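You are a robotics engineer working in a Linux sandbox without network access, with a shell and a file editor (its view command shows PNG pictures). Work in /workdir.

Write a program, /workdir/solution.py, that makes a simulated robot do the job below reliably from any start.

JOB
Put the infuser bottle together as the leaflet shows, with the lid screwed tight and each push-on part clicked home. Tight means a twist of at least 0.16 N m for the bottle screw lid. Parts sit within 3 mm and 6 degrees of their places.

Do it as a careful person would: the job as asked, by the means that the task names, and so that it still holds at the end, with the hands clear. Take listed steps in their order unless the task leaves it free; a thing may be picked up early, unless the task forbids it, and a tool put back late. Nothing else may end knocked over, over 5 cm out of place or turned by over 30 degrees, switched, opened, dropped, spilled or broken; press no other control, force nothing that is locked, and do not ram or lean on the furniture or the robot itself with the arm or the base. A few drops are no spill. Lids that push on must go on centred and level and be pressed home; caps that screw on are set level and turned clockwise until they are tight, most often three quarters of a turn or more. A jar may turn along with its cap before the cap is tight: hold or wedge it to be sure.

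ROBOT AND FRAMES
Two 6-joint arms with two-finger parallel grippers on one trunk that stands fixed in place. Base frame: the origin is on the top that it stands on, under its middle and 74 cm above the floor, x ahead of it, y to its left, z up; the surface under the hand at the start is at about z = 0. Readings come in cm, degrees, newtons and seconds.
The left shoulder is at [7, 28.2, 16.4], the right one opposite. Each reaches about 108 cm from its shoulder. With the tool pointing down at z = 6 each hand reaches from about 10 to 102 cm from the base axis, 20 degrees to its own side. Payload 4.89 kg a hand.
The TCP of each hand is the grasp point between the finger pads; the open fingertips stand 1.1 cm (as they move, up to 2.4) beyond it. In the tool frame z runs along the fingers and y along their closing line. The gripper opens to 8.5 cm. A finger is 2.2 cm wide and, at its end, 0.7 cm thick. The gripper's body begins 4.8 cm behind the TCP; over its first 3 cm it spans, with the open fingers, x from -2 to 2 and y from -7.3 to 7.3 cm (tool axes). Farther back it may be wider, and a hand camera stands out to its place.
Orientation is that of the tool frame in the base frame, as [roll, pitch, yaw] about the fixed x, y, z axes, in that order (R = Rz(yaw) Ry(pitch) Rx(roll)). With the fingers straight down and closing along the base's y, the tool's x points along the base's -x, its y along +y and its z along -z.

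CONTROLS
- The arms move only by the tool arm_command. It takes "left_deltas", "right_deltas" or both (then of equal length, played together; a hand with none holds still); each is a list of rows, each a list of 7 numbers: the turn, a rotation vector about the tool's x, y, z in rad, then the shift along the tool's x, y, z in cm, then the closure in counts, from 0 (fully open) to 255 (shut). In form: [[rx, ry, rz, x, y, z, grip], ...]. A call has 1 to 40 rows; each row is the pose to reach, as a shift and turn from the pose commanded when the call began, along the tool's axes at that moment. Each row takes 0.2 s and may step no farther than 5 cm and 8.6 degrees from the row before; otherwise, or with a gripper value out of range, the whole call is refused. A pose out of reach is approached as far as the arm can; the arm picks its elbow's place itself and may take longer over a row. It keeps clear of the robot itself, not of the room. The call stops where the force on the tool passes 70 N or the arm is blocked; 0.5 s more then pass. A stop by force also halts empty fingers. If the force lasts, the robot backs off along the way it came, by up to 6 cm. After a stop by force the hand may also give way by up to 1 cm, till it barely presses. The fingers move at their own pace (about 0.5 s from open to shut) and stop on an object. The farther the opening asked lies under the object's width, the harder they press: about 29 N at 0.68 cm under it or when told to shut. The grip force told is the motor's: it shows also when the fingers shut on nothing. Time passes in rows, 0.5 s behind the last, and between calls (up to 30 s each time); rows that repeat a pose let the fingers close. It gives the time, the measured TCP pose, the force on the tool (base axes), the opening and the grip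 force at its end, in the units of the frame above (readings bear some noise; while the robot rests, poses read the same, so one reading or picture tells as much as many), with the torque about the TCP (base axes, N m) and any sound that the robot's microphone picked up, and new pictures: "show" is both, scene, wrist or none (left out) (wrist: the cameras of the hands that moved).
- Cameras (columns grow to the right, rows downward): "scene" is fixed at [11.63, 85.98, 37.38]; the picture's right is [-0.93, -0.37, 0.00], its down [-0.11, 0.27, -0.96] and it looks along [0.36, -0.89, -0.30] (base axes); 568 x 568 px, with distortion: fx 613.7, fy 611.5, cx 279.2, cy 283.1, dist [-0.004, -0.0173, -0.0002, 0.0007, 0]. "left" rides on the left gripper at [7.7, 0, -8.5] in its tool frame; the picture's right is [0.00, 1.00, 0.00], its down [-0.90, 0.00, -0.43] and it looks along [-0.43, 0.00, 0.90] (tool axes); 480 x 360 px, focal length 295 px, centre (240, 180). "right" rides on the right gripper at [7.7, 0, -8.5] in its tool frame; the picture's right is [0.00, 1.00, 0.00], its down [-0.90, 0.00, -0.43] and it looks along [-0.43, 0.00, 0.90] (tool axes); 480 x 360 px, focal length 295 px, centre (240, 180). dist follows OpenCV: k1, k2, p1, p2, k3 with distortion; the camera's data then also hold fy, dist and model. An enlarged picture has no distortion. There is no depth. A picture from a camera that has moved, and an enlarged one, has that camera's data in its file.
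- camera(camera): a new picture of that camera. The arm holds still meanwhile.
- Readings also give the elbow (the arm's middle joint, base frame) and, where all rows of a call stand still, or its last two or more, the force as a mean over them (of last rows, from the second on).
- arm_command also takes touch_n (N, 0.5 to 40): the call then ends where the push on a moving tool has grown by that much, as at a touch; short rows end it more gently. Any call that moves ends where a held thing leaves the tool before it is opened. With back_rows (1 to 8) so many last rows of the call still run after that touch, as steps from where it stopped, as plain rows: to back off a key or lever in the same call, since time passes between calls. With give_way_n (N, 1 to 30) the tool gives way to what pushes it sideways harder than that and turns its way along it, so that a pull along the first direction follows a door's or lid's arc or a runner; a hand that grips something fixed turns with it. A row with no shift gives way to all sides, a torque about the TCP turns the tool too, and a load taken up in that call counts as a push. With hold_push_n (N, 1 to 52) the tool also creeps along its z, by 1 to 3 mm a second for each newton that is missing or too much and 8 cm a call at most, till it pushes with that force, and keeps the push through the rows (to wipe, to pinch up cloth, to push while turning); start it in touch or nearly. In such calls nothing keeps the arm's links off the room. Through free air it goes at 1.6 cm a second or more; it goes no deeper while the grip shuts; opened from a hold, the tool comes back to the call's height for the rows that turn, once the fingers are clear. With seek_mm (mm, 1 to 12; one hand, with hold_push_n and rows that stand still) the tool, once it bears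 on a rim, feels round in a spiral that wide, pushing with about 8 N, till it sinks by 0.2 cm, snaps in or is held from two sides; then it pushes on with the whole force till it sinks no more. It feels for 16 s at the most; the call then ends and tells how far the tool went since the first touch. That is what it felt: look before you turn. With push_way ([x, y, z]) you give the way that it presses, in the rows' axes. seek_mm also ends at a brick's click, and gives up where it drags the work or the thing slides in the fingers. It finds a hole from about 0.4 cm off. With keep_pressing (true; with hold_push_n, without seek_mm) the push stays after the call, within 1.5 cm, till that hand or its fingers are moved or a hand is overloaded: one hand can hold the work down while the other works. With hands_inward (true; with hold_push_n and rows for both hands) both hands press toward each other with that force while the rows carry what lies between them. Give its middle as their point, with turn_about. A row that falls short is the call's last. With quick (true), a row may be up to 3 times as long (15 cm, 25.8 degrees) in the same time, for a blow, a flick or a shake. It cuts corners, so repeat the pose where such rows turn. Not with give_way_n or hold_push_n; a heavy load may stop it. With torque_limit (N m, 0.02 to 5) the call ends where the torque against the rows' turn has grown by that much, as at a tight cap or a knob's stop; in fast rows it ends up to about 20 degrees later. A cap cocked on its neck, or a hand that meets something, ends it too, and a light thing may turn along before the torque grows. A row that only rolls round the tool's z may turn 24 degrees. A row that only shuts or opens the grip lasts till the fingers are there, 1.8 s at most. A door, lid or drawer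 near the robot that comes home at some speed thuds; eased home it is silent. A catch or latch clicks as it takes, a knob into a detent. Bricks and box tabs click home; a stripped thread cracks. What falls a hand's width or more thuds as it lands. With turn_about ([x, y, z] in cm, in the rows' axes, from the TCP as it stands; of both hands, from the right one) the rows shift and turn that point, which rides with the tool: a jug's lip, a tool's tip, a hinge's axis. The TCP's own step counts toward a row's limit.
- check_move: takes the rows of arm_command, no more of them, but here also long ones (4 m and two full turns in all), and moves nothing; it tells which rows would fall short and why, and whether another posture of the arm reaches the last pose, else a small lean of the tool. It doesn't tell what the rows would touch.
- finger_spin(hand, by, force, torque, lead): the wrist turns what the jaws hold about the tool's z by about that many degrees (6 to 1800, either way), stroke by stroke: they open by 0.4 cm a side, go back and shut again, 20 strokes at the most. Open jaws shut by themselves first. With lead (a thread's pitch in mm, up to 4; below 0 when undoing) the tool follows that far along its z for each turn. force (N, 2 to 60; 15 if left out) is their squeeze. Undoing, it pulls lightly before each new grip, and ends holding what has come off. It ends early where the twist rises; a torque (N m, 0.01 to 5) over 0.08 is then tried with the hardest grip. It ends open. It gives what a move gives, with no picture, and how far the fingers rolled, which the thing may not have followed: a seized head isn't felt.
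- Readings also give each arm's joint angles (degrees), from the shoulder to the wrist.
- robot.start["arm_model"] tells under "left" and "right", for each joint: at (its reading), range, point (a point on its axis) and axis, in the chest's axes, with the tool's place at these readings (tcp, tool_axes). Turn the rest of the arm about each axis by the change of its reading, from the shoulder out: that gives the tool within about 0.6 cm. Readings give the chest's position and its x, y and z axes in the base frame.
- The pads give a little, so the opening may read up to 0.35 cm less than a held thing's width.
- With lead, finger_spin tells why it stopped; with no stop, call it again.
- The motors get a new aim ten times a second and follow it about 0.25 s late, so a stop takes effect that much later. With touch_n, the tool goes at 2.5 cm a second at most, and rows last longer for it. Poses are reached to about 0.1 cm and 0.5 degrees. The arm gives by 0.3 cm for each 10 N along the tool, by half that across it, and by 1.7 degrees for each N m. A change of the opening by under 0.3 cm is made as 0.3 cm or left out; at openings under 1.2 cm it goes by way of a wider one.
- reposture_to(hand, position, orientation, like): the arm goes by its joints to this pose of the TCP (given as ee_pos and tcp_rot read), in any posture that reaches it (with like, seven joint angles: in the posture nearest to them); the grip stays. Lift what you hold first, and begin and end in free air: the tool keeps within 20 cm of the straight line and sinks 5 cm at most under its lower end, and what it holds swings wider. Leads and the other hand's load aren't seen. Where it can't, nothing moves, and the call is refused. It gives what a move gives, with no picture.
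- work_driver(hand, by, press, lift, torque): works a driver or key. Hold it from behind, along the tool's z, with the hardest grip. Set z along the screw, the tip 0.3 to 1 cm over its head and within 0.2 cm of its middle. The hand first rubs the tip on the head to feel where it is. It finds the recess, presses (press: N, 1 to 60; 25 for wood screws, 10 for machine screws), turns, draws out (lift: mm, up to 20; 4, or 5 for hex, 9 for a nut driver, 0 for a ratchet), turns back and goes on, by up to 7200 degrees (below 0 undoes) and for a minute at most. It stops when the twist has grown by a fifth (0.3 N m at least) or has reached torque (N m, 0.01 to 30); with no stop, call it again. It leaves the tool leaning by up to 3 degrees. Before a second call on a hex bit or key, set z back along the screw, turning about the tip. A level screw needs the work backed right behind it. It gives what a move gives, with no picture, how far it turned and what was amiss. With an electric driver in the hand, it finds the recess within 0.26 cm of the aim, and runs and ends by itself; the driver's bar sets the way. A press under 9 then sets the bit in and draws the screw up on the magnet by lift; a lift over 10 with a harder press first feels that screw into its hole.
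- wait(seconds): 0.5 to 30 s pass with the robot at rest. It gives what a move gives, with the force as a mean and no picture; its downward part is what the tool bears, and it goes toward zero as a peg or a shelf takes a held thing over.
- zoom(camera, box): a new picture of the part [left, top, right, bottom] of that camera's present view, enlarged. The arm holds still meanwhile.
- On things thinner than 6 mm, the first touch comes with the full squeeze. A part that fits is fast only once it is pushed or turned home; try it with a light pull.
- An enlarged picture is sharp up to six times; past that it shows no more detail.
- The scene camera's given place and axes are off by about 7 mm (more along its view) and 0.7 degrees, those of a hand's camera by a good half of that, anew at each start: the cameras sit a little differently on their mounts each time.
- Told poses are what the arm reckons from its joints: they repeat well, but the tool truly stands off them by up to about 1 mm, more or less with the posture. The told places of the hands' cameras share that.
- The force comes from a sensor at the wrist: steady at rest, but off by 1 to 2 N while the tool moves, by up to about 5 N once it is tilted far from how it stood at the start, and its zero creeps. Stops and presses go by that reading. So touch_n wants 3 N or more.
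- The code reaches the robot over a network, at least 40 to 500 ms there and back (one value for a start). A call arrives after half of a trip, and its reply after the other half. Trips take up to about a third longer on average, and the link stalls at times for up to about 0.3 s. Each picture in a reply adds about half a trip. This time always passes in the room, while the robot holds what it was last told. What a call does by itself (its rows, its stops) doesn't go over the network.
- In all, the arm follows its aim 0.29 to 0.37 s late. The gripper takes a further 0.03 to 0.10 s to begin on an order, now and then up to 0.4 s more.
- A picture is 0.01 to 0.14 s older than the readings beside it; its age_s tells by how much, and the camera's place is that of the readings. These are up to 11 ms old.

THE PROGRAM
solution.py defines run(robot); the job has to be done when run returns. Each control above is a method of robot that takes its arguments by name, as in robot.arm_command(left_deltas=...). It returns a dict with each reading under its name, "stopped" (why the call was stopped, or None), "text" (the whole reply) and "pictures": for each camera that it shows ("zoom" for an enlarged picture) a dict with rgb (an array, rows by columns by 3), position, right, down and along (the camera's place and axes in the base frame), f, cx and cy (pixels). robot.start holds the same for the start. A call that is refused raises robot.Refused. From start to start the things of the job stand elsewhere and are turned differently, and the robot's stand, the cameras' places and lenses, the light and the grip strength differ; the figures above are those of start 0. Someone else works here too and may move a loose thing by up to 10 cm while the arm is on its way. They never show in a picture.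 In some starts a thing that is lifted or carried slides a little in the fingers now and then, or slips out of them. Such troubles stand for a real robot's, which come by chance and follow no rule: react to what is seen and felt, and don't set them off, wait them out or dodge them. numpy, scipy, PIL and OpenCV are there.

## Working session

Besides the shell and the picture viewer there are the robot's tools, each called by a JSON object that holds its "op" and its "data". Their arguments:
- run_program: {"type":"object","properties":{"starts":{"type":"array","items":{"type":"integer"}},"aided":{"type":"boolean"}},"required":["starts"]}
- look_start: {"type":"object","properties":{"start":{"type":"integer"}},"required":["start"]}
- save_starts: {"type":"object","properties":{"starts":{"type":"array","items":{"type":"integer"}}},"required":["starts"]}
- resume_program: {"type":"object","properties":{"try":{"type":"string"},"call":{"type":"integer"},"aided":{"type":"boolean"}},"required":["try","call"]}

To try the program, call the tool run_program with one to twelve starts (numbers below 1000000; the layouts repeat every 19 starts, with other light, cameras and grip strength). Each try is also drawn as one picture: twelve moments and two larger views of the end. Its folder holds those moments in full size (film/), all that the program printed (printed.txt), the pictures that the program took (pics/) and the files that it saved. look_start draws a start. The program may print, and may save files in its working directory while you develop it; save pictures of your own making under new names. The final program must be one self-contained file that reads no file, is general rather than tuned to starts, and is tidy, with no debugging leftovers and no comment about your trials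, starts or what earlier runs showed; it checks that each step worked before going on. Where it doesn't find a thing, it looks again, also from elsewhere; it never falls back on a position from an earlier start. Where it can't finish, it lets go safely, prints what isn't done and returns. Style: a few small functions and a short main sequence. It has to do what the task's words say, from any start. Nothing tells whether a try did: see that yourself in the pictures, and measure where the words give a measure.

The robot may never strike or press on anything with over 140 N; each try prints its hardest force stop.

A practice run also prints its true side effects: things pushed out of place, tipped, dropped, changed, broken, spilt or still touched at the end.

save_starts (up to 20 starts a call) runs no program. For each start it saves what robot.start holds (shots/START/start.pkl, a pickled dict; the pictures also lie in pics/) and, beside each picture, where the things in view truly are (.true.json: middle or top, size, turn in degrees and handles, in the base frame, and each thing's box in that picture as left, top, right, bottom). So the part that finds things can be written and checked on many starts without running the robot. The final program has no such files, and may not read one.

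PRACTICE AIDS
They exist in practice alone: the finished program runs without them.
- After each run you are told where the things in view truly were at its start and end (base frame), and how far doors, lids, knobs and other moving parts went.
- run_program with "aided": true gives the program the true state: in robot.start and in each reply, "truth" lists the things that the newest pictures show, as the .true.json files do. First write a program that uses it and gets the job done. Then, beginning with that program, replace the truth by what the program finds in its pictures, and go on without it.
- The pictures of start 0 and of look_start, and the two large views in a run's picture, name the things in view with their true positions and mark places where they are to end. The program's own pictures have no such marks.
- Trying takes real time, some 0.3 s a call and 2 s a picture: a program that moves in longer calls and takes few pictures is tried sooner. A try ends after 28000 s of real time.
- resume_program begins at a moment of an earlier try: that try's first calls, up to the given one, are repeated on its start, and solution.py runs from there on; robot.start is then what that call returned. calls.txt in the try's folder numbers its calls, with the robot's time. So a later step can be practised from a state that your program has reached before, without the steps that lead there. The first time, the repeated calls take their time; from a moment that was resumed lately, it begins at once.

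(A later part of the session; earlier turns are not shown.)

```bash
cd /workdir && cat dev/build.py dev/hooks.py dev/show.py dev/sub.py dev/off.py; nproc; free -g
```

```text
"""python dev/build.py [final | RUNDIR CALL] [extra.py]"""
import sys,glob,pickle,os
src=''.join(open(f).read() for f in sorted(glob.glob('/workdir/src/*.py')))
args=[a for a in sys.argv[1:] if not a.endswith('.py')]; extra=[a for a in sys.argv[1:] if a.endswith('.py')]
if args!=['final']:
    res=''
    if args:
        st=pickle.load(open(f'{args[0]}/state_{args[1]}.pkl','rb')); st['calls']=int(args[1]); res=pickle.dumps(st).hex()
    src+=f'\nRESUME={res!r}\n'+open('/workdir/dev/trace.txt').read()+open('/workdir/dev/hooks.py').read()+''.join(open(e).read() for e in extra)
compile(src,'solution.py','exec')
open('/workdir/solution.py','w').write(src); print(len(src.splitlines()),'lines')


# ================================================================ practice hooks (not in the final program)
import pickle as _pk, time as _tm, traceback as _tb
np.set_printoptions(precision=2, suppress=True, linewidth=200)
_N = {'bottle boot':BOOT,'bottle body':BODY,'grip sleeve':SLEEVE,'carry loop':LOOP,'infuser basket':BASKET,'ice stick':STICK,'ice stick stopper':STOPPER,'strainer':STRAINER,'seal ring':RING,'bottle screw lid':LID,'drinking spout':SPOUT,'spout cap':CAP}
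_T, _S, _REC = {}, dict(calls=0, clock=0, depth=0, bench=None, view=0), []
class _Robot:
    def __init__(s, r): s.r, s.start, s.Refused = r, r.start, r.Refused
    def __getattr__(s, name):
        def call(**kw):
            rep = getattr(s.r, name)(**kw)
            _S['calls'] += 1; _S['clock'] = rep.get('clock', _S['clock'])
            if _S['calls'] > 1500 or _S['clock'] > 1700 or _tm.process_time() > 700: raise RuntimeError('watchdog')
            if name == 'zoom':
                for t in rep.get('truth') or []:
                    if t['name'] in _N: _T[_N[t['name']].name] = t
            if name == 'check_move':
                for k in rep:
                    if 'fall short' in k and rep[k]: _say('check:', rep[k][:40], '...', rep[k][rep[k].find('(') :][:110])
            if name == 'arm_command':
                side = 'left' if 'left_deltas' in kw else 'right'
                opts = {k: v for k, v in kw.items() if 'deltas' not in k}
                rows = kw[side + '_deltas']; still = len(rows) == 3 and np.abs(np.array(rows)[:, :6]).max() < 1e-6
                if still: opts['grip'] = round(8.5 * (1 - rows[0][6] / 255), 2); opts['gf'] = rep[side + '_grip_force']
                opts.pop('push_way', 0)
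                if rep['stopped'] or rep.get('heard') or opts:
                    w = rep[side + '_width']
                    _say(' ', side[0], opts, 'p', np.array(rep[side + '_ee_pos']), 'tip %.2f' % (rep[side + '_ee_pos'][2] - fingertip(w)), 'w', w, 'F', rep[side + '_wrist_force'], 'Mz', rep[side + '_moment'][2], 'j6', rep[side + '_joint angles'][6], (rep['stopped'] or '')[:60], rep.get('heard') or '')
            return rep
        return call
_LOG = open('log.txt', 'w')
def _say(*a): print('[%d %.0fs]' % (_S['calls'], _S['clock']) + ' ' * _S['depth'], *a, file=_LOG, flush=True)
def _err(part):
    t = _T.get(part.name)
    if not part.pose: return 'none'
    s = f'{part.pose.middle} tilt {part.pose.tilt:.1f}'
    if t:
        c = np.array(t['centre'], float)
        if part is LOOP: c = c - 1.5 * heading(t['yaw']) - [0, 0, .1]
        s += f" err {part.pose.middle - c} true tilt {t['tilt']}"
        if part is LOOP: s += f" yaw {part.yaw} true {t['yaw']}"
        elif part.pose.tilt > 20: s += f" az {azimuth(part.pose.axis):.0f} true yaw {t['yaw']}"
    return s
def _trace(name, quiet=False):
    f = globals()[name]
    def g(*a, **k):
        parts = [x.part if isinstance(x, Step) else x for x in a if isinstance(x, (Step, Part))] or [x.load for x in a if isinstance(x, Arm) and x.load]
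        if not quiet: _say('>', name, *[p.name for p in parts], *[x.side for x in a if isinstance(x, Arm)])
        _S['depth'] += 1
        try: r = f(*a, **k)
        except Trouble as e:
            _S['depth'] -= 1; _say('!', name, e); raise
        _S['depth'] -= 1
        if quiet: _say('=', name, *[p.name + ' ' + _err(p) for p in parts[:1]], '->', (r.arm.side, r.style) if isinstance(r, Grasp) else '' if isinstance(r, View) else r)
        return r
    globals()[name] = g
_fit0, _view0 = fit, Arm.view
def _view(arm, *a):
    v = _view0(arm, *a); v.n = _S['view']; _S['view'] += 1; v.truth = dict(_T); return v
Arm.view = _view
_init0 = View.__init__
def _init(s, arm, picture):
    _init0(s, arm, picture); s.pic = picture
View.__init__ = _init
def fit(part, views, doubt):
    import sys
    who = sys._getframe(1).f_code.co_name
    if who == 'refit': who = sys._getframe(2).f_code.co_name
    before = {p.name: (p.pose.middle, p.pose.axis) for p in PARTS if p.pose}
    r = _fit0(part, views, doubt)
    if who == 'recognise' and any(sys._getframe(k).f_code.co_name == 'look_again' for k in (3, 4, 5)) and r > 0.15:
        _say('cand', part.name, 'score %.2f' % r, 'lik %.2f' % np.mean([likeness(part, part.pose, v, .3)[0] for v in views]), _err(part))
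    if who not in ('recognise', 'fit_mount'):
        _say('fit', who, part.name, [v.n for v in views], 'score %.2f' % r, 'moved', part.pose.middle - before[part.name][0], _err(part))
    if who != 'fit_mount':
        for v in views:
            if not hasattr(v, 'kept'):
                v.kept = 1
                _REC.append(dict(n=v.n, who=who, part=part.name, poses=before, side=v.arm.side, p=v.p, R=v.R, w=float(v.width), eye=v.arm.eye, lens=v.arm.lens, truth=v.truth,
                                 pic=dict(f=v.pic['f'], cx=v.pic['cx'], cy=v.pic['cy'], png=cv2.imencode('.png', v.pic['rgb'])[1])))
    return r
_hd0 = handle_direction
def handle_direction(views):
    r = _hd0(views); _say('handle', r, 'true', _T.get('carry loop', {}).get('yaw')); return r
for _n in TRACE.split(): _trace(_n)
for _n in QUIET.split(): _trace(_n, True)
_mount0, _stock0, _run0 = mount, take_stock, run
def _dump(bench):
    st = dict(poses={p.name: p.pose and (p.pose.middle, p.pose.axis) for p in PARTS}, bottle=[p.name for p in bench.bottle], yaw=LOOP.yaw, top=bench.top.__dict__,
              arms=[(a.eye, a.lens, a.opening) for a in bench.arms], start={k: bench.arms[0].robot.start[k] for k in ('arm_model',)}, f=bench.arms[0].f)
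    _pk.dump(st, open('state_%d.pkl' % _S['calls'], 'wb'))
def mount(bench, step):
    _dump(bench)
    r = _mount0(bench, step)
    if r and step.part is STICK and 'ice stick' in _T:
        _say('STICK off %.2f' % np.hypot(*(STICK.pose.middle - BASKET.pose.middle)[:2]), 'true', np.subtract(_T['ice stick']['centre'], _T['basket']['centre'])[:2])
    return r
def take_stock(bench):
    if not RESUME:
        _stock0(bench)
        for a in bench.arms: _say('mount', a.side, a.eye)
        return
    st = _S['state']; byname = {p.name: p for p in PARTS}
    for n, q in st['poses'].items(): byname[n].pose = q and Pose(*q)
    LOOP.yaw = st.get('yaw', -90)
    bench.bottle = [byname[n] for n in st['bottle']]
    bench.top = Worktop.__new__(Worktop); bench.top.__dict__.update(st['top'])
    for a, (a.eye, a.lens, a.opening) in ((a, x) for a, x in zip(bench.arms, st['arms'])): pass
    STEPS[:] = [s for s in STEPS if s.part not in bench.bottle]
def run(robot):
    r = _Robot(robot)
    if RESUME:
        st = _S['state'] = _pk.loads(bytes.fromhex(RESUME)); _S['calls'] = st['calls']
        z = np.zeros(3)
        r.start = {**robot.start, **st['start'], 'pictures': {s: dict(f=st['f'], position=z, right=z, down=z, along=z) for s in ('left', 'right')}}
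    t = _tm.process_time()
    try: _run0(r)
    except Exception as e: _say(_tb.format_exc() if not isinstance(e, Trouble) else ''); print('EXC', repr(e))
    finally:
        _pk.dump(_REC, open('views.pkl', 'wb')); _say('END cpu %.0f' % (_tm.process_time() - t))
"""python dev/show.py RUN [tail] : compact digest of each try's log"""
import sys,glob,re
n=int(sys.argv[2]) if len(sys.argv)>2 else 6
for d in sorted(glob.glob(f'/workdir/runs/{sys.argv[1]}*'),key=lambda d:int(d.split('start')[1])):
    L=open(d+'/log.txt').read().splitlines(); done=[l.split('= mount ')[1].split(' [')[0] for l in L if '= mount' in l and l.endswith('True')]
    print('==',d.split('/')[-1],len(done),'done, last',done[-1:] ,L[-1])
    for l in L[:-1]:
        if '! mount' in l or '> search' in l or '! recover' in l or 'STICK' in l or '> stroke' in l or ('> press' in l and 'stopper' not in l) or 'seek' in l: print('   *',l[:150])
    if len(done)<11:
        for l in [l for l in L[:-1] if l.strip()][-n:] if n else []: print('    ',l[:190])
def sub(p,*pairs):
    s=open(p).read()
    for a,b in pairs:
        assert s.count(a)==1,(p,a,s.count(a)); s=s.replace(a,b)
    open(p,'w').write(s)
def block(p,name,new):
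    s=open(p).read(); i=s.index('\ndef '+name+'(')+1; j=s.index('\n\n\n',i) if '\n\n\n' in s[i:] else len(s.rstrip('\n'))
    open(p,'w').write(s[:i]+new.strip('\n')+s[j:])
import sys,pickle,glob,time,json
src=''.join(open(f).read() for f in sorted(glob.glob('/workdir/src/*.py')))
exec(compile(src,'src','exec'))
np.set_printoptions(precision=2,suppress=True,linewidth=200)
NAMES={'bottle boot':BOOT,'bottle body':BODY,'grip sleeve':SLEEVE,'carry loop':LOOP,'infuser basket':BASKET,'ice stick':STICK,'ice stick stopper':STOPPER,'strainer':STRAINER,'seal ring':RING,'bottle screw lid':LID,'drinking spout':SPOUT,'spout cap':CAP}
class FakeArm:
    def __init__(s,side):
        s.side=side; s.eye=np.array([7.7,0,-8.42]); a=unit(np.array([-.43,0,.903])); s.lens=np.array([[0,1,0],np.cross(a,[0,1,0]),a]).T
def mkview(arm,d):
    arm.p,arm.R,arm.width=d['p'],d['R'],d['w']; v=View(arm,d['pic']); v.rgb=d['pic']['rgb']; v.tag=d['tag']; return v
def load(path):
    D=pickle.load(open(path,'rb')); arms={s:FakeArm(s) for s in('left','right')}
    return [mkview(arms[d['side']],d) for d in D['data']],D['truth'],arms
def draw(v,parts,k=1):
    im=cv2.resize(v.rgb[...,::-1],None,fx=k,fy=k,interpolation=cv2.INTER_CUBIC)
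    for part in parts:
        P,_,w=edges(part,v)
        for u,ww in zip((v.project(P)+0.5)*k-0.5,w):
            x,y=int(round(u[0])),int(round(u[1])); im[y:y+1+(k>1),x:x+1+(k>1)]=(0,0,255) if ww>0.5 else (0,255,255)
    return im[::-1,::-1].copy()
def grid(ims,cols,path,sc=1):
    H=max(i.shape[0] for i in ims);W=max(i.shape[1] for i in ims)
    ims=[np.pad(i,((0,H-i.shape[0]),(0,W-i.shape[1]),(0,0))) for i in ims]
    while len(ims)%cols: ims.append(ims[0]*0)
    im=np.vstack([np.hstack(ims[k:k+cols]) for k in range(0,len(ims),cols)])
    cv2.imwrite(path,im if sc==1 else cv2.resize(im,None,fx=sc,fy=sc,interpolation=cv2.INTER_AREA))
BYNAME={p.name:p for p in PARTS}
def recs(run):
    out={}
    for d in pickle.load(open(f'/workdir/runs/{run}/views.pkl','rb')):
        a=FakeArm(d['side']); a.eye,a.lens,a.p,a.R,a.width=d['eye'],d['lens'],d['p'],d['R'],d['w']
        pic=dict(d['pic'],rgb=cv2.imdecode(d['pic']['png'],1)); v=View(a,pic); v.rgb=pic['rgb']; v.d=d; v.part=BYNAME[d['part']]; v.who=d['who']; v.n=d['n']; out[d['n']]=v
    return out
def setposes(v):
    for p in PARTS: p.pose=Pose(*v.d['poses'][p.name]) if p.name in v.d['poses'] else None
class Rb:
    def check_move(s,**k): return {}
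def fakebench(run,call):
    st=pickle.load(open(f'/workdir/runs/{run}/state_{call}.pkl','rb')); n=int(run.split('start')[1])%19
    r=Rb(); r.start=pickle.load(open(f'/workdir/shots/{n}/start.pkl','rb')); b=Bench(r)
    for k,q in st['poses'].items(): BYNAME[k].pose=q and Pose(*q)
    b.bottle=[BYNAME[k] for k in st['bottle']]; b.top=Worktop.__new__(Worktop); b.top.__dict__.update(st['top'])
    for a in b.arms:
        a.p,a.R=np.array([44,42.*a.sign,30]),pointing(0); a.joints=a.inverse(a.p,a.R)
    return b
2
               total        used        free      shared  buff/cache   available
Mem:               3           0           3           0           0           3
Swap:              0           0           0
```

```bash
cd /workdir && grep -n "strainer" runs/034_start10/log.txt | head -5; awk '/> mount strainer/{f=1} f' runs/034_start10/log.txt | cut -c1-200 | head -90
```

```text
12:[70 81s] = identify strainer [ 32.51 -18.03   2.53] tilt 0.5 err [ 0.01 -0.03 -0.07] true tilt 0 -> True
172:[353 438s]  > approach strainer
173:[355 438s]   = plan_grasp strainer [ 32.51 -18.03   2.53] tilt 0.5 err [ 0.01 -0.03 -0.07] true tilt 0 -> ('right', (30, 0, 0.66))
174:[361 443s]   fit approach strainer [64, 65] score 0.59 moved [ 0.02  0.03 -0.04] [ 32.53 -18.01   2.49] tilt 0.1 err [ 0.03 -0.01 -0.11] true tilt 0
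175:[361 443s]   fit approach strainer [64, 65] score 0.59 moved [ 0.02  0.03 -0.04] [ 32.53 -18.01   2.49] tilt 0.1 err [ 0.03 -0.01 -0.11] true tilt 0
```

```bash
cd /workdir && awk '/> mount stopper/{f=1} f' runs/034_start6/log.txt | cut -c1-190 | grep -v "cand\|check:" | head -110
```

```text
(no output)
```

```bash
cd /workdir && sed -n '172,$p' runs/034_start10/log.txt | cut -c1-200 | grep -v "check:" | head -100
```

```text
[353 438s]  > approach strainer
[355 438s]   = plan_grasp strainer [ 32.51 -18.03   2.53] tilt 0.5 err [ 0.01 -0.03 -0.07] true tilt 0 -> ('right', (30, 0, 0.66))
[361 443s]   fit approach strainer [64, 65] score 0.59 moved [ 0.02  0.03 -0.04] [ 32.53 -18.01   2.49] tilt 0.1 err [ 0.03 -0.01 -0.11] true tilt 0
[361 443s]   fit approach strainer [64, 65] score 0.59 moved [ 0.02  0.03 -0.04] [ 32.53 -18.01   2.49] tilt 0.1 err [ 0.03 -0.01 -0.11] true tilt 0
[361 443s]   fit approach strainer [65] score 0.44 moved [-0.01  0.01  0.  ] [ 32.52 -18.     2.49] tilt 0.1 err [ 0.02 -0.   -0.11] true tilt 0
[361 443s]   fit approach strainer [64, 65] score 0.60 moved [ 0.01 -0.01 -0.  ] [ 32.53 -18.01   2.49] tilt 0.1 err [ 0.03 -0.01 -0.11] true tilt 0
[361 443s]   fit approach strainer [64, 65] score 0.59 moved [ 0. -0. -0.] [ 32.53 -18.01   2.49] tilt 0.0 err [ 0.03 -0.01 -0.11] true tilt 0
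[361 443s]  > pick strainer
[365 448s]     r {'touch_n': 4} p [ 32.46 -18.     5.15] tip 2.72 w 2.19 F [-0.9, -0.2, 0.3] Mz 0.01 j6 -9.4  
[368 452s]     r {'grip': 0.0, 'gf': 27.5} p [ 32.49 -18.09   5.13] tip 2.68 w 0.99 F [-0.6, -0.2, 0.9] Mz -0.01 j6 -10.6  
[369 453s]  > carry_over strainer right
[371 456s]     r {} p [32.49 -1.84 25.21] tip 22.79 w 0.0 F [-1.2, 0.1, -0.1] Mz 0.0 j6 -4.9 stopped in row 9 (right hand): the held thing left the tool; thud
[371 456s]  ! carry_over the strainer slipped out of the fingers
[371 456s] ! mount the strainer slipped out of the fingers
[371 456s] > recover strainer
[374 461s]    l {'grip': 8.5, 'gf': 0.0} p [43.98 41.9  30.15] tip 29.01 w 8.49 F [-0.2, -0.4, 0.0] Mz 0.02 j6 -20.4  
[389 474s]    r {'grip': 8.5, 'gf': 0.0} p [ 44.03 -42.    30.05] tip 28.93 w 8.52 F [-0.8, 0.1, 0.5] Mz 0.01 j6 -20.6  
[403 485s]  = identify strainer [32.3  -3.18  2.37] tilt 53.9 err [-0.1  -0.28  0.57] true tilt 148 az -116 true yaw -41.0 -> True
[403 485s]  = identify seal ring [ 24.01 -18.01   2.13] tilt 0.4 err [ 0.01 -0.01  0.13] true tilt 0 -> True
[403 485s]  = identify lid [38.44 -1.09  3.21] tilt 0.4 err [ 0.04  0.01 -0.09] true tilt 0 -> True
[403 485s]  = identify spout [ 18.77 -21.62   2.3 ] tilt 0.8 err [-0.03 -0.02 -0.  ] true tilt 0 -> True
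[403 485s]  = identify cap [ 31.54 -26.72   2.05] tilt 0.5 err [ 0.04 -0.02 -0.05] true tilt 0 -> True
[403 485s]  > search strainer
[409 515s]    cand strainer score 0.38 lik 0.51 [31.6  -2.97  1.81] tilt 0.6 err [-0.8  -0.07  0.01] true tilt 148
[409 515s]    cand strainer score 0.53 lik 0.67 [32.38 -2.83  1.62] tilt 143.0 err [-0.02  0.07 -0.18] true tilt 148 az 44 true yaw -41.0
[409 515s]    cand strainer score 0.50 lik 0.70 [32.33 -3.2   2.49] tilt 50.7 err [-0.07 -0.3   0.69] true tilt 148 az -122 true yaw -41.0
[409 515s]    cand strainer score 0.49 lik 0.54 [32.7  -2.92  2.46] tilt 58.2 err [ 0.3  -0.02  0.66] true tilt 148 az 28 true yaw -41.0
[409 515s]    cand strainer score 0.45 lik 0.61 [32.07 -3.14  1.73] tilt 145.2 err [-0.33 -0.24 -0.07] true tilt 148 az -124 true yaw -41.0
[409 515s]    cand strainer score 0.55 lik 0.67 [32.41 -2.84  1.68] tilt 141.4 err [ 0.01  0.06 -0.12] true tilt 148 az 83 true yaw -41.0
[409 515s]    cand strainer score 0.38 lik 0.57 [32.39 -3.26  1.8 ] tilt 179.7 err [-0.01 -0.36 -0.  ] true tilt 148 az -38 true yaw -41.0
[409 515s]    cand strainer score 0.39 lik 0.53 [32.3  -3.    2.52] tilt 57.7 err [-0.1  -0.1   0.72] true tilt 148 az 87 true yaw -41.0
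[409 515s]    cand strainer score 0.38 lik 0.49 [32.1  -3.75  2.41] tilt 0.5 err [-0.3  -0.85  0.61] true tilt 148
[409 515s]   = identify strainer [32.41 -2.84  1.68] tilt 141.4 err [ 0.01  0.06 -0.12] true tilt 148 az 83 true yaw -41.0 -> True
[409 515s]   = identify strainer none -> False
[409 515s]  > approach strainer
[409 515s]   = identify strainer none -> False
[409 515s]   ! plan_grasp no hand can get at the strainer
[409 515s]  ! approach no hand can get at the strainer
[409 515s] ! mount no hand can get at the strainer
[409 515s] > recover strainer
[412 525s]    l {'grip': 8.5, 'gf': 0.1} p [44.   42.   30.03] tip 28.89 w 8.49 F [-0.6, 0.3, -0.4] Mz 0.02 j6 -20.6  
[427 538s]    r {'grip': 8.5, 'gf': 0.1} p [ 43.91 -42.04  29.92] tip 28.80 w 8.52 F [-1.2, 0.0, 0.3] Mz 0.0 j6 -20.8  
[441 548s]  = identify strainer [32.32 -2.85  1.77] tilt 141.9 err [-0.08  0.05 -0.03] true tilt 148 az 82 true yaw -41.0 -> True
[441 548s]  = identify seal ring [ 24.01 -18.01   2.16] tilt 0.2 err [ 0.01 -0.01  0.16] true tilt 0 -> True
[441 548s]  = identify lid [38.45 -1.13  3.26] tilt 0.5 err [ 0.05 -0.03 -0.04] true tilt 0 -> True
[441 548s]  = identify spout [ 18.79 -21.62   2.32] tilt 1.0 err [-0.01 -0.02  0.02] true tilt 0 -> True
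[441 548s]  = identify cap [ 31.54 -26.67   2.15] tilt 1.5 err [0.04 0.03 0.05] true tilt 0 -> True
[441 548s]  > search strainer
[447 584s]    cand strainer score 0.40 lik 0.48 [32.11 -3.5   1.94] tilt 0.7 err [-0.29 -0.6   0.14] true tilt 148
[447 584s]    cand strainer score 0.52 lik 0.56 [32.56 -3.1   1.91] tilt 145.2 err [ 0.16 -0.2   0.11] true tilt 148 az 35 true yaw -41.0
[447 584s]    cand strainer score 0.56 lik 0.60 [32.35 -3.22  2.54] tilt 50.2 err [-0.05 -0.32  0.74] true tilt 148 az -124 true yaw -41.0
[447 584s]    cand strainer score 0.41 lik 0.50 [33.04 -2.96  2.4 ] tilt 52.6 err [ 0.64 -0.06  0.6 ] true tilt 148 az 62 true yaw -41.0
[447 584s]    cand strainer score 0.55 lik 0.57 [32.45 -2.85  1.64] tilt 141.9 err [ 0.05  0.05 -0.16] true tilt 148 az 83 true yaw -41.0
[447 584s]    cand strainer score 0.48 lik 0.50 [32.19 -3.45  1.81] tilt 145.0 err [-0.21 -0.55  0.01] true tilt 148 az -122 true yaw -41.0
[447 584s]    cand strainer score 0.45 lik 0.48 [32.19 -3.38  1.9 ] tilt 179.5 err [-0.21 -0.48  0.1 ] true tilt 148 az 168 true yaw -41.0
[447 584s]    cand strainer score 0.45 lik 0.43 [32.09 -2.74  2.61] tilt 57.2 err [-0.31  0.16  0.81] true tilt 148 az 120 true yaw -41.0
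[447 584s]    cand strainer score 0.45 lik 0.47 [32.17 -3.44  2.62] tilt 0.2 err [-0.23 -0.54  0.82] true tilt 148
[447 584s]   = identify strainer [32.35 -3.22  2.54] tilt 50.2 err [-0.05 -0.32  0.74] true tilt 148 az -124 true yaw -41.0 -> True
[450 589s]   = identify strainer none -> False
[453 594s]     l {'grip': 8.5, 'gf': 0.0} p [44.09 41.95 29.98] tip 28.84 w 8.49 F [-0.4, -0.1, 0.0] Mz 0.02 j6 -20.3  
[468 606s]     r {'grip': 8.5, 'gf': 0.0} p [ 43.97 -42.07  29.89] tip 28.77 w 8.52 F [-1.2, 0.1, -0.2] Mz -0.01 j6 -21.0  
[482 617s]   = identify strainer [32.44 -3.13  2.53] tilt 53.1 err [ 0.04 -0.23  0.73] true tilt 148 az -118 true yaw -41.0 -> True
[482 617s]   = identify strainer none -> False
[482 617s]  > approach strainer
[482 617s]   = identify strainer none -> False
[482 617s]   ! plan_grasp no hand can get at the strainer
[482 617s]  ! approach no hand can get at the strainer
[482 617s] ! mount no hand can get at the strainer
[482 617s] > recover strainer
[483 624s]    l {'grip': 8.5, 'gf': 0.1} p [44.07 42.05 29.98] tip 28.84 w 8.49 F [-0.6, 0.0, -0.4] Mz 0.02 j6 -20.7  
[498 636s]    r {'grip': 8.5, 'gf': 0.1} p [ 43.92 -42.07  29.96] tip 28.84 w 8.52 F [-1.0, -0.3, 0.0] Mz 0.0 j6 -20.3  
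[512 647s]  = identify strainer [32.11 -2.8   1.91] tilt 142.7 err [-0.29  0.1   0.11] true tilt 148 az 86 true yaw -41.0 -> True
[512 647s]  = identify seal ring [ 24.02 -18.02   2.08] tilt 0.4 err [ 0.02 -0.02  0.08] true tilt 0 -> True
[512 647s]  = identify lid [38.45 -1.11  3.23] tilt 0.4 err [ 0.05 -0.01 -0.07] true tilt 0 -> True
[512 647s]  = identify spout [ 18.77 -21.62   2.24] tilt 0.3 err [-0.03 -0.02 -0.06] true tilt 0 -> True
[512 647s]  = identify cap [ 31.54 -26.75   2.06] tilt 0.7 err [ 0.04 -0.05 -0.04] true tilt 0 -> True
[512 647s]  > search strainer
[518 682s]    cand strainer score 0.40 lik 0.37 [32.17 -3.83  1.89] tilt 0.5 err [-0.23 -0.93  0.09] true tilt 148
[518 682s]    cand strainer score 0.51 lik 0.57 [32.59 -3.13  1.98] tilt 147.1 err [ 0.19 -0.23  0.18] true tilt 148 az 36 true yaw -41.0
[518 682s]    cand strainer score 0.51 lik 0.60 [32.43 -3.16  2.58] tilt 53.6 err [ 0.03 -0.26  0.78] true tilt 148 az -124 true yaw -41.0
[518 682s]    cand strainer score 0.45 lik 0.55 [32.53 -2.79  2.73] tilt 56.0 err [0.13 0.11 0.93] true tilt 148 az 59 true yaw -41.0
[518 682s]    cand strainer score 0.51 lik 0.58 [32.3  -2.89  1.81] tilt 143.0 err [-0.1   0.01  0.01] true tilt 148 az 89 true yaw -41.0
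[518 682s]    cand strainer score 0.47 lik 0.48 [32.33 -3.53  1.74] tilt 146.3 err [-0.07 -0.63 -0.06] true tilt 148 az -122 true yaw -41.0
[518 682s]    cand strainer score 0.45 lik 0.49 [32.29 -3.33  1.98] tilt 179.8 err [-0.11 -0.43  0.18] true tilt 148 az 51 true yaw -41.0
[518 682s]    cand strainer score 0.44 lik 0.45 [32.26 -2.7   2.49] tilt 55.8 err [-0.14  0.2   0.69] true tilt 148 az 119 true yaw -41.0
[518 682s]    cand strainer score 0.41 lik 0.48 [32.29 -3.31  2.64] tilt 0.3 err [-0.11 -0.41  0.84] true tilt 148
[518 682s]   = identify strainer [32.43 -3.16  2.58] tilt 53.6 err [ 0.03 -0.26  0.78] true tilt 148 az -124 true yaw -41.0 -> True
[521 688s]   = identify strainer none -> False
[524 693s]     l {'grip': 8.5, 'gf': 0.1} p [43.96 42.03 29.91] tip 28.77 w 8.49 F [-0.5, -0.3, -0.3] Mz 0.03 j6 -20.7  
[539 705s]     r {'grip': 8.5, 'gf': 0.1} p [ 44.15 -42.02  29.86] tip 28.74 w 8.52 F [-1.3, -0.5, 0.4] Mz 0.01 j6 -20.9  
[553 716s]   = identify strainer [32.34 -2.85  1.81] tilt 141.8 err [-0.06  0.05  0.01] true tilt 148 az 83 true yaw -41.0 -> True
[553 716s]   = identify strainer none -> False
[553 716s]  > approach strainer
[553 716s]   = identify strainer none -> False
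[553 716s]   ! plan_grasp no hand can get at the strainer
[553 716s]  ! approach no hand can get at the strainer
[553 716s] ! mount no hand can get at the strainer
[553 716s] > recover strainer
[554 723s]    l {'grip': 8.5, 'gf': 0.2} p [44.04 41.96 29.94] tip 28.80 w 8.49 F [-0.6, 0.1, -0.4] Mz 0.02 j6 -20.5  
[569 735s]    r {'grip': 8.5, 'gf': 0.1} p [ 43.97 -42.02  29.94] tip 28.82 w 8.52 F [-1.2, -0.7, -0.2] Mz 0.01 j6 -20.3  
```

```bash
cd /workdir && grep -n "stopper\|spout" runs/034_start6/log.txt | cut -c1-190 | head -50
```

```text
11:[70 88s] = identify stopper [15.65  6.75  1.18] tilt 0.7 err [-19.75  43.05   0.28] true tilt 115 -> True
15:[70 88s] = identify spout [ 35.27 -36.28   1.28] tilt 1.9 err [ 19.67 -42.98  -0.12] true tilt 0 -> True
184:[340 470s]  > approach stopper
185:[344 474s]   = plan_grasp stopper [15.65  6.75  1.18] tilt 0.7 err [-19.75  43.05   0.28] true tilt 115 -> ('right', (90, 0, 0.68))
186:[350 482s]   fit approach stopper [63, 64] score 0.27 moved [-0.1  -0.06  0.08] [15.55  6.69  1.26] tilt 6.0 err [-19.85  42.99   0.36] true tilt 115
187:[350 482s]   fit approach stopper [63, 64] score 0.25 moved [-0.06 -0.08  0.28] [15.59  6.67  1.46] tilt 6.9 err [-19.81  42.97   0.56] true tilt 115
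188:[350 482s]   fit approach stopper [64] score 0.26 moved [-0. -0. -0.] [15.55  6.68  1.26] tilt 6.0 err [-19.85  42.98   0.36] true tilt 115
189:[350 482s]   fit approach stopper [63, 64] score 0.27 moved [ 0.    0.01 -0.01] [15.55  6.69  1.25] tilt 6.3 err [-19.85  42.99   0.35] true tilt 115
190:[350 482s]  > pick stopper
194:[362 499s]  > carry_over stopper right
198:[372 506s]    fit check_load stopper [68] score 0.26 moved [-0.   -0.   -0.05] [28.63  4.04 20.66] tilt 0.5 err [-6.77 40.34 19.76] true tilt 115
199:[372 506s]    fit check_load stopper [68] score 0.27 moved [ 0.01  0.05 -0.12] [28.64  4.1  20.58] tilt 1.5 err [-6.76 40.4  19.68] true tilt 115
200:[372 506s]   = check_load stopper [28.63  4.04 20.71] tilt 0.3 err [-6.77 40.34 19.81] true tilt 115 -> 
201:[375 511s]  > lower stopper right
204:[382 523s]  > press stopper right
211:[401 549s]   fit is_seated stopper [69, 70] score 0.25 moved [0.09 0.07 0.15] [28.69  4.28 16.51] tilt 0.7 err [-6.71 40.58 15.61] true tilt 115
212:[401 549s]   fit is_seated stopper [69, 70] score 0.26 moved [ 0.07 -0.01  0.34] [28.67  4.19 16.69] tilt 4.2 err [-6.73 40.49 15.79] true tilt 115
213:[401 549s]  = is_seated stopper [28.69  4.28 16.51] tilt 0.7 err [-6.71 40.58 15.61] true tilt 115 -> True
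214:[404 554s] = mount stopper [28.69  4.28 16.51] tilt 0.7 err [-6.71 40.58 15.61] true tilt 115 -> True
260:[537 726s]  = identify spout [ 35.29 -36.28   1.25] tilt 1.3 err [  6.49 -40.58 -15.45] true tilt 0 -> True
300:[602 838s]  = identify spout [ 35.27 -36.27   1.34] tilt 0.9 err [  6.47 -40.57 -15.36] true tilt 0 -> True
```

```bash
cd /workdir && awk '/> approach basket/{f=1} f' runs/034_start2/log.txt | cut -c1-210 | grep -v "cand\|check:\|fit \|identify [^b]" | head -40; echo ......; grep -v "check:\|identify [^b]" runs/034_start18/log.txt | cut -c1-200 | head -60
```

```text
[242 327s]  > approach basket
[248 340s]   = identify basket [48.98 32.75  2.02] tilt 86.4 err [-0.02  0.05  0.02] true tilt 87 az 4 true yaw -85.0 -> True
[250 340s]   = plan_grasp basket [48.98 32.75  2.02] tilt 86.4 err [-0.02  0.05  0.02] true tilt 87 az 4 true yaw -85.0 -> ('left', (180, 0, 2.5))
[256 349s]  > pick basket
[260 356s]     l {'touch_n': 4} p [46.65 32.52  3.59] tip 1.41 w 4.67 F [-0.4, -0.2, 0.2] Mz -0.01 j6 -0.2  
[264 361s]     l {'grip': 2.6, 'gf': 29.1} p [46.62 32.54  3.63] tip 1.31 w 3.65 F [-0.3, 0.6, 2.4] Mz 0.01 j6 -0.4  
[267 364s]  > put_down basket left
[270 368s]   = check_load basket [34.69 31.16  4.43] tilt 87.5 err [-0.01 -0.14 -0.07] true tilt 88 az 5 true yaw -86.0 -> 
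[274 374s]     l {'touch_n': 4} p [32.36 31.1   4.51] tip 2.19 w 3.65 F [-0.3, -0.2, -0.2] Mz -0.02 j6 -0.5 stopped in row 10 (left hand): the force on the tool changed 
[275 376s]     l {'grip': 3.57, 'gf': 1.3} p [32.36 31.1   4.5 ] tip 2.18 w 3.65 F [-0.4, -0.5, 0.0] Mz -0.02 j6 -0.5  
[276 378s]     l {'grip': 3.93, 'gf': 0.1} p [32.39 31.19  4.5 ] tip 2.21 w 3.92 F [-0.2, 0.0, -0.1] Mz -0.01 j6 -0.7  
[277 379s]     l {'grip': 5.03, 'gf': 0.1} p [32.38 31.19  4.49] tip 2.37 w 5.0 F [-0.3, 0.2, -0.1] Mz -0.02 j6 -0.7  
[280 383s] = mount basket [34.72 31.2   2.88] tilt 87.5 err [ 0.02 -0.1  -1.62] true tilt 88 az 5 true yaw -86.0 -> False
[280 383s]  > approach basket
[286 395s]   = identify basket [34.69 31.39  2.88] tilt 87.2 err [-0.01  0.09 -0.02] true tilt 87 az 5 true yaw -86.0 -> True
[288 395s]   = plan_grasp basket [34.69 31.39  2.88] tilt 87.2 err [-0.01  0.09 -0.02] true tilt 87 az 5 true yaw -86.0 -> ('left', (180, -45, 5.3))
[290 402s]     l {} p [42.2  37.71 14.22] tip 12.05 w 4.72 F [4.0, 0.4, -2.0] Mz 0.02 j6 -11.6 stopped in row 18 (left hand): the arm was blocked (hand on  
[292 404s]     l {} p [41.75 37.72 12.51] tip 10.34 w 4.72 F [3.7, 1.3, -2.3] Mz 0.11 j6 -8.4 stopped in row 3 (left hand): the arm was blocked (hand on s 
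[294 406s]     l {} p [41.48 37.86 11.36] tip 9.19 w 4.72 F [3.8, 1.0, -1.4] Mz 0.09 j6 -7.2 stopped in row 3 (left hand): the arm was blocked (hand on s 
[294 406s]  ! approach the left arm was held up: stopped in row 3 (left hand): the arm was blocked (hand on something outside); the commanded pose is now the measured one
[294 406s] ! mount the left arm was held up: stopped in row 3 (left hand): the arm was blocked (hand on something outside); the commanded pose is now the measured one
[294 406s] > recover basket
[295 408s]    l {'grip': 8.5, 'gf': 0.0} p [41.47 37.87 11.36] tip 10.24 w 8.53 F [3.7, 0.9, -1.3] Mz 0.08 j6 -7.2  
[310 421s]    r {'grip': 8.5, 'gf': 0.0} p [ 43.97 -41.95  30.2 ] tip 29.08 w 8.53 F [0.3, -0.1, -0.2] Mz 0.02 j6 -20.7  
[324 432s]  = identify basket [34.75 31.29  2.9 ] tilt 86.0 err [ 0.05 -0.01  0.  ] true tilt 87 az 5 true yaw -86.0 -> True
[324 432s]  > search basket
[330 474s]   = identify basket [34.7  31.31  2.87] tilt 86.9 err [-0.    0.01 -0.03] true tilt 87 az 5 true yaw -86.0 -> True
[336 490s]   = identify basket [34.7  31.28  2.93] tilt 86.9 err [ 0.   -0.02  0.03] true tilt 87 az 5 true yaw -86.0 -> True
[336 490s]  > approach basket
[342 507s]   = identify basket [34.71 31.28  2.91] tilt 87.1 err [ 0.01 -0.02  0.01] true tilt 87 az 5 true yaw -86.0 -> True
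[344 507s]   = plan_grasp basket [34.71 31.28  2.91] tilt 87.1 err [ 0.01 -0.02  0.01] true tilt 87 az 5 true yaw -86.0 -> ('left', (180, -45, 5.3))
[346 515s]     l {} p [42.09 37.64 14.24] tip 12.07 w 4.72 F [3.6, 1.0, -1.7] Mz 0.07 j6 -11.7 stopped in row 18 (left hand): the arm was blocked (hand on  
[348 517s]     l {} p [41.72 37.8  12.55] tip 10.38 w 4.72 F [3.6, 1.0, -1.6] Mz 0.08 j6 -9.1 stopped in row 3 (left hand): the arm was blocked (hand on s 
[350 519s]     l {} p [41.41 37.78 11.47] tip 9.30 w 4.72 F [3.5, 0.7, -1.2] Mz 0.06 j6 -7.4 stopped in row 3 (left hand): the arm was blocked (hand on s 
[350 519s]  ! approach the left arm was held up: stopped in row 3 (left hand): the arm was blocked (hand on something outside); the commanded pose is now the measured one
[350 519s] ! mount the left arm was held up: stopped in row 3 (left hand): the arm was blocked (hand on something outside); the commanded pose is now the measured one
[350 519s] > recover basket
[351 520s]    l {'grip': 8.5, 'gf': 0.0} p [41.4  37.78 11.48] tip 10.36 w 8.53 F [3.7, 0.7, -1.2] Mz 0.06 j6 -7.4  
[366 533s]    r {'grip': 8.5, 'gf': 0.1} p [ 44.   -42.02  29.96] tip 28.84 w 8.53 F [0.0, 0.4, -0.5] Mz 0.01 j6 -20.6  
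[380 544s]  = identify basket [34.75 31.31  2.83] tilt 86.0 err [ 0.05  0.01 -0.07] true tilt 87 az 5 true yaw -86.0 -> True
......
[3 4s]   l {'grip': 8.5, 'gf': 0.0} p [55.94  3.35 34.31] tip 33.19 w 8.53 F [-0.1, 0.1, -0.3] Mz 0.0 j6 25.8  
[18 23s]   r {'grip': 8.5, 'gf': 0.2} p [ 43.93 -42.01  29.97] tip 28.85 w 8.53 F [0.5, 0.3, 0.0] Mz 0.01 j6 -20.9  
[32 40s] = identify boot [23.64 -5.82  2.26] tilt 0.5 err [0.14 0.18 0.16] true tilt 0 -> True
[32 40s] = identify body [40.27  6.52  3.64] tilt 85.8 err [-0.03 -0.18  0.14] true tilt 90 az 90 true yaw 121.0 -> True
[70 109s] = identify body [40.21  6.75  3.3 ] tilt 89.3 err [-0.09  0.05 -0.2 ] true tilt 90 az 89 true yaw 121.0 -> True
[70 109s]  handle -89.0 true -90.0
[70 109s] = identify basket [30.15 38.11  2.18] tilt 87.5 err [-0.15 -0.09  0.08] true tilt 87 az 94 true yaw 0.0 -> True
[70 109s] mount left [ 7.82 -0.06 -8.27]
[70 109s] mount right [ 7.65 -0.71 -8.33]
[70 109s]  > approach body
[77 160s]    cand body score 0.16 lik 0.37 [45.17  9.2   8.25] tilt 2.9 err [4.87 2.5  4.75] true tilt 90
[77 160s]    cand body score 0.35 lik 0.85 [40.25  6.8   3.45] tilt 93.8 err [-0.05  0.1  -0.05] true tilt 90 az 87 true yaw 121.0
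[77 160s]    cand body score 0.39 lik 0.87 [40.36  6.69  3.28] tilt 92.0 err [ 0.06 -0.01 -0.22] true tilt 90 az -91 true yaw 121.0
[77 160s]    cand body score 0.36 lik 0.83 [40.21  6.8   3.51] tilt 95.0 err [-0.09  0.1   0.01] true tilt 90 az 86 true yaw 121.0
[77 160s]    cand body score 0.17 lik 0.35 [45.87  9.13  8.23] tilt 175.9 err [5.57 2.43 4.73] true tilt 90 az 106 true yaw 121.0
[77 160s]    cand body score 0.22 lik 0.34 [35.27  5.05  8.19] tilt 179.5 err [-5.03 -1.65  4.69] true tilt 90 az 11 true yaw 121.0
[77 160s]   = identify body [40.36  6.69  3.28] tilt 92.0 err [ 0.06 -0.01 -0.22] true tilt 90 az -91 true yaw 121.0 -> True
[81 167s]   = plan_grasp body [40.36  6.69  3.28] tilt 92.0 err [ 0.06 -0.01 -0.22] true tilt 90 az -91 true yaw 121.0 -> ('right', (0, 12, 11.3))
[87 175s]   fit approach body [22, 23] score 0.34 moved [-0.03 -0.17  0.04] [40.33  6.53  3.32] tilt 86.1 err [ 0.03 -0.17 -0.18] true tilt 90 az -91 true yaw 121.0
[87 175s]   fit approach body [22, 23] score 0.34 moved [-0.04 -0.2   0.09] [40.33  6.49  3.37] tilt 86.1 err [ 0.03 -0.21 -0.13] true tilt 90 az -91 true yaw 121.0
[87 175s]   fit approach body [23] score 0.33 moved [ 0. -0. -0.] [40.33  6.53  3.32] tilt 86.1 err [ 0.03 -0.17 -0.18] true tilt 90 az -91 true yaw 121.0
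[87 175s]   fit approach body [22, 23] score 0.34 moved [-0.   -0.01  0.  ] [40.33  6.52  3.33] tilt 86.0 err [ 0.03 -0.18 -0.17] true tilt 90 az -91 true yaw 121.0
[87 175s]  > pick body
[91 184s]     r {'touch_n': 4} p [40.22  2.48  4.75] tip 2.91 w 6.33 F [0.4, 0.7, 0.4] Mz 0.03 j6 -53.7  
[95 190s]     r {'grip': 4.2, 'gf': 35.5} p [40.35  2.44  4.75] tip 2.66 w 5.2 F [0.4, 0.3, 0.1] Mz 0.02 j6 -54.4  
[98 195s]  > put_down body right
[101 203s]    fit check_load body [24] score 0.21 moved [ 0.01 -0.02 -0.01] [34.59 21.05  9.95] tilt 0.2 err [-0.11  0.15  0.15] true tilt 176
[101 203s]    fit check_load body [24] score 0.23 moved [ 0.05 -0.07  0.06] [34.63 21.01 10.02] tilt 1.4 err [-0.07  0.11  0.22] true tilt 176
[101 203s]   = check_load body [34.58 21.08  9.96] tilt 0.0 err [-0.12  0.18  0.16] true tilt 176 -> 
[105 211s]     r {'touch_n': 4} p [35.17 20.03 12.89] tip 10.80 w 5.2 F [1.4, 3.0, 3.6] Mz 0.38 j6 68.9 stopped in row 11 (right hand): the force on the tool change 
[106 213s]     r {'grip': 5.1, 'gf': 0.1} p [35.18 20.03 12.88] tip 10.78 w 5.15 F [1.7, 3.2, 2.9] Mz 0.39 j6 68.9  
[107 215s]     r {'grip': 5.5, 'gf': 0.1} p [35.17 20.03 12.88] tip 10.84 w 5.47 F [1.4, 3.0, 2.8] Mz 0.36 j6 68.9  
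[108 217s]     r {'grip': 6.6, 'gf': 0.0} p [35.17 20.03 12.87] tip 11.08 w 6.55 F [1.5, 3.2, 2.9] Mz 0.39 j6 68.9  
[110 220s] = mount body [34.54 20.98  8.4 ] tilt 0.0 err [-0.16  0.08 -1.4 ] true tilt 176 -> False
[110 220s]  > approach body
[114 226s]   = plan_grasp body [34.54 20.98  8.4 ] tilt 0.0 err [-0.16  0.08 -1.4 ] true tilt 176 -> ('left', (345, 0, 10.5))
[120 232s]   fit approach body [25, 26] score 0.17 moved [ 0.43 -0.45  0.19] [34.96 20.54  8.59] tilt 1.2 err [-0.04  0.04  0.19] true tilt 180
[120 232s]   fit approach body [25, 26] score 0.13 moved [ 1.   -0.44 -0.21] [35.54 20.54  8.19] tilt 1.1 err [ 0.54  0.04 -0.21] true tilt 180
[120 232s]   fit approach body [26] score 0.19 moved [ 0. -0.  0.] [34.96 20.53  8.59] tilt 1.2 err [-0.04  0.03  0.19] true tilt 180
[120 232s]   > search body
[126 249s]     cand body score 0.27 lik 0.84 [34.97 20.7   8.64] tilt 1.6 err [-0.03  0.2   0.24] true tilt 180
[126 249s]     cand body score 0.36 lik 0.86 [34.95 20.46  8.1 ] tilt 178.4 err [-0.05 -0.04 -0.3 ] true tilt 180 az -12 true yaw -49.0
[126 249s]     cand body score 0.20 lik 0.32 [35.38 15.02  3.47] tilt 89.4 err [ 0.38 -5.48 -4.93] true tilt 180 az -85 true yaw -49.0
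[126 249s]     cand body score 0.15 lik 0.36 [34.9  17.86  3.57] tilt 90.9 err [-0.1  -2.64 -4.83] true tilt 180 az -91 true yaw -49.0
[126 249s]     cand body score 0.16 lik 0.30 [34.54 26.15  3.58] tilt 87.6 err [-0.46  5.65 -4.82] true tilt 180 az 92 true yaw -49.0
[126 249s]     cand body score 0.16 lik 0.25 [35.5  25.81  3.52] tilt 86.0 err [ 0.5   5.31 -4.88] true tilt 180 az 72 true yaw -49.0
[126 249s]     cand body score 0.18 lik 0.26 [34.89 25.77  3.56] tilt 97.9 err [-0.11  5.27 -4.84] true tilt 180 az -95 true yaw -49.0
[126 249s]    = identify body [34.97 20.7   8.64] tilt 1.6 err [-0.03  0.2   0.24] true tilt 180 -> True
[132 259s]     cand body score 0.19 lik 0.82 [35.03 20.56  8.55] tilt 3.0 err [0.03 0.06 0.15] true tilt 180
[132 259s]     cand body score 0.23 lik 0.87 [34.85 20.69  8.2 ] tilt 178.3 err [-0.15  0.19 -0.2 ] true tilt 180 az -91 true yaw -49.0
[132 259s]     cand body score 0.16 lik 0.34 [40.16 19.35  3.46] tilt 92.5 err [ 5.16 -1.15 -4.94] true tilt 180 az 166 true yaw -49.0
[132 259s]    = identify body [34.85 20.69  8.2 ] tilt 178.3 err [-0.15  0.19 -0.2 ] true tilt 180 az -91 true yaw -49.0 -> True
[134 259s]   = plan_grasp body [34.85 20.69  8.2 ] tilt 178.3 err [-0.15  0.19 -0.2 ] true tilt 180 az -91 true yaw -49.0 -> ('left', (300, -55, 10.5))
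[140 270s]   fit approach body [31, 32] score 0.36 moved [0.06 0.02 0.02] [34.91 20.71  8.22] tilt 178.2 err [-0.09  0.21 -0.18] true tilt 180 az 109 true yaw -49.0
[140 270s]   fit approach body [31, 32] score 0.36 moved [ 0.06  0.04 -0.01] [34.91 20.73  8.19] tilt 178.2 err [-0.09  0.23 -0.21] true tilt 180 az 110 true yaw -49.0
[140 270s]   fit approach body [32] score 0.31 moved [-0. -0. -0.] [34.91 20.71  8.22] tilt 178.2 err [-0.09  0.21 -0.18] true tilt 180 az 109 true yaw -49.0
[140 270s]   fit approach body [31, 32] score 0.36 moved [-0.    0.01 -0.01] [34.91 20.71  8.21] tilt 178.2 err [-0.09  0.21 -0.19] true tilt 180 az 111 true yaw -49.0
[140 270s]  > pick body
[142 278s]     l {'touch_n': 4} p [35.4  19.95  5.97] tip 4.13 w 6.33 F [-2.2, 4.5, -1.6] Mz 0.03 j6 -17.8  
[146 284s]     l {'grip': 4.2, 'gf': 34.1} p [35.4  19.93  5.95] tip 3.85 w 5.15 F [-1.8, 4.5, 1.5] Mz 0.11 j6 -17.7  
```

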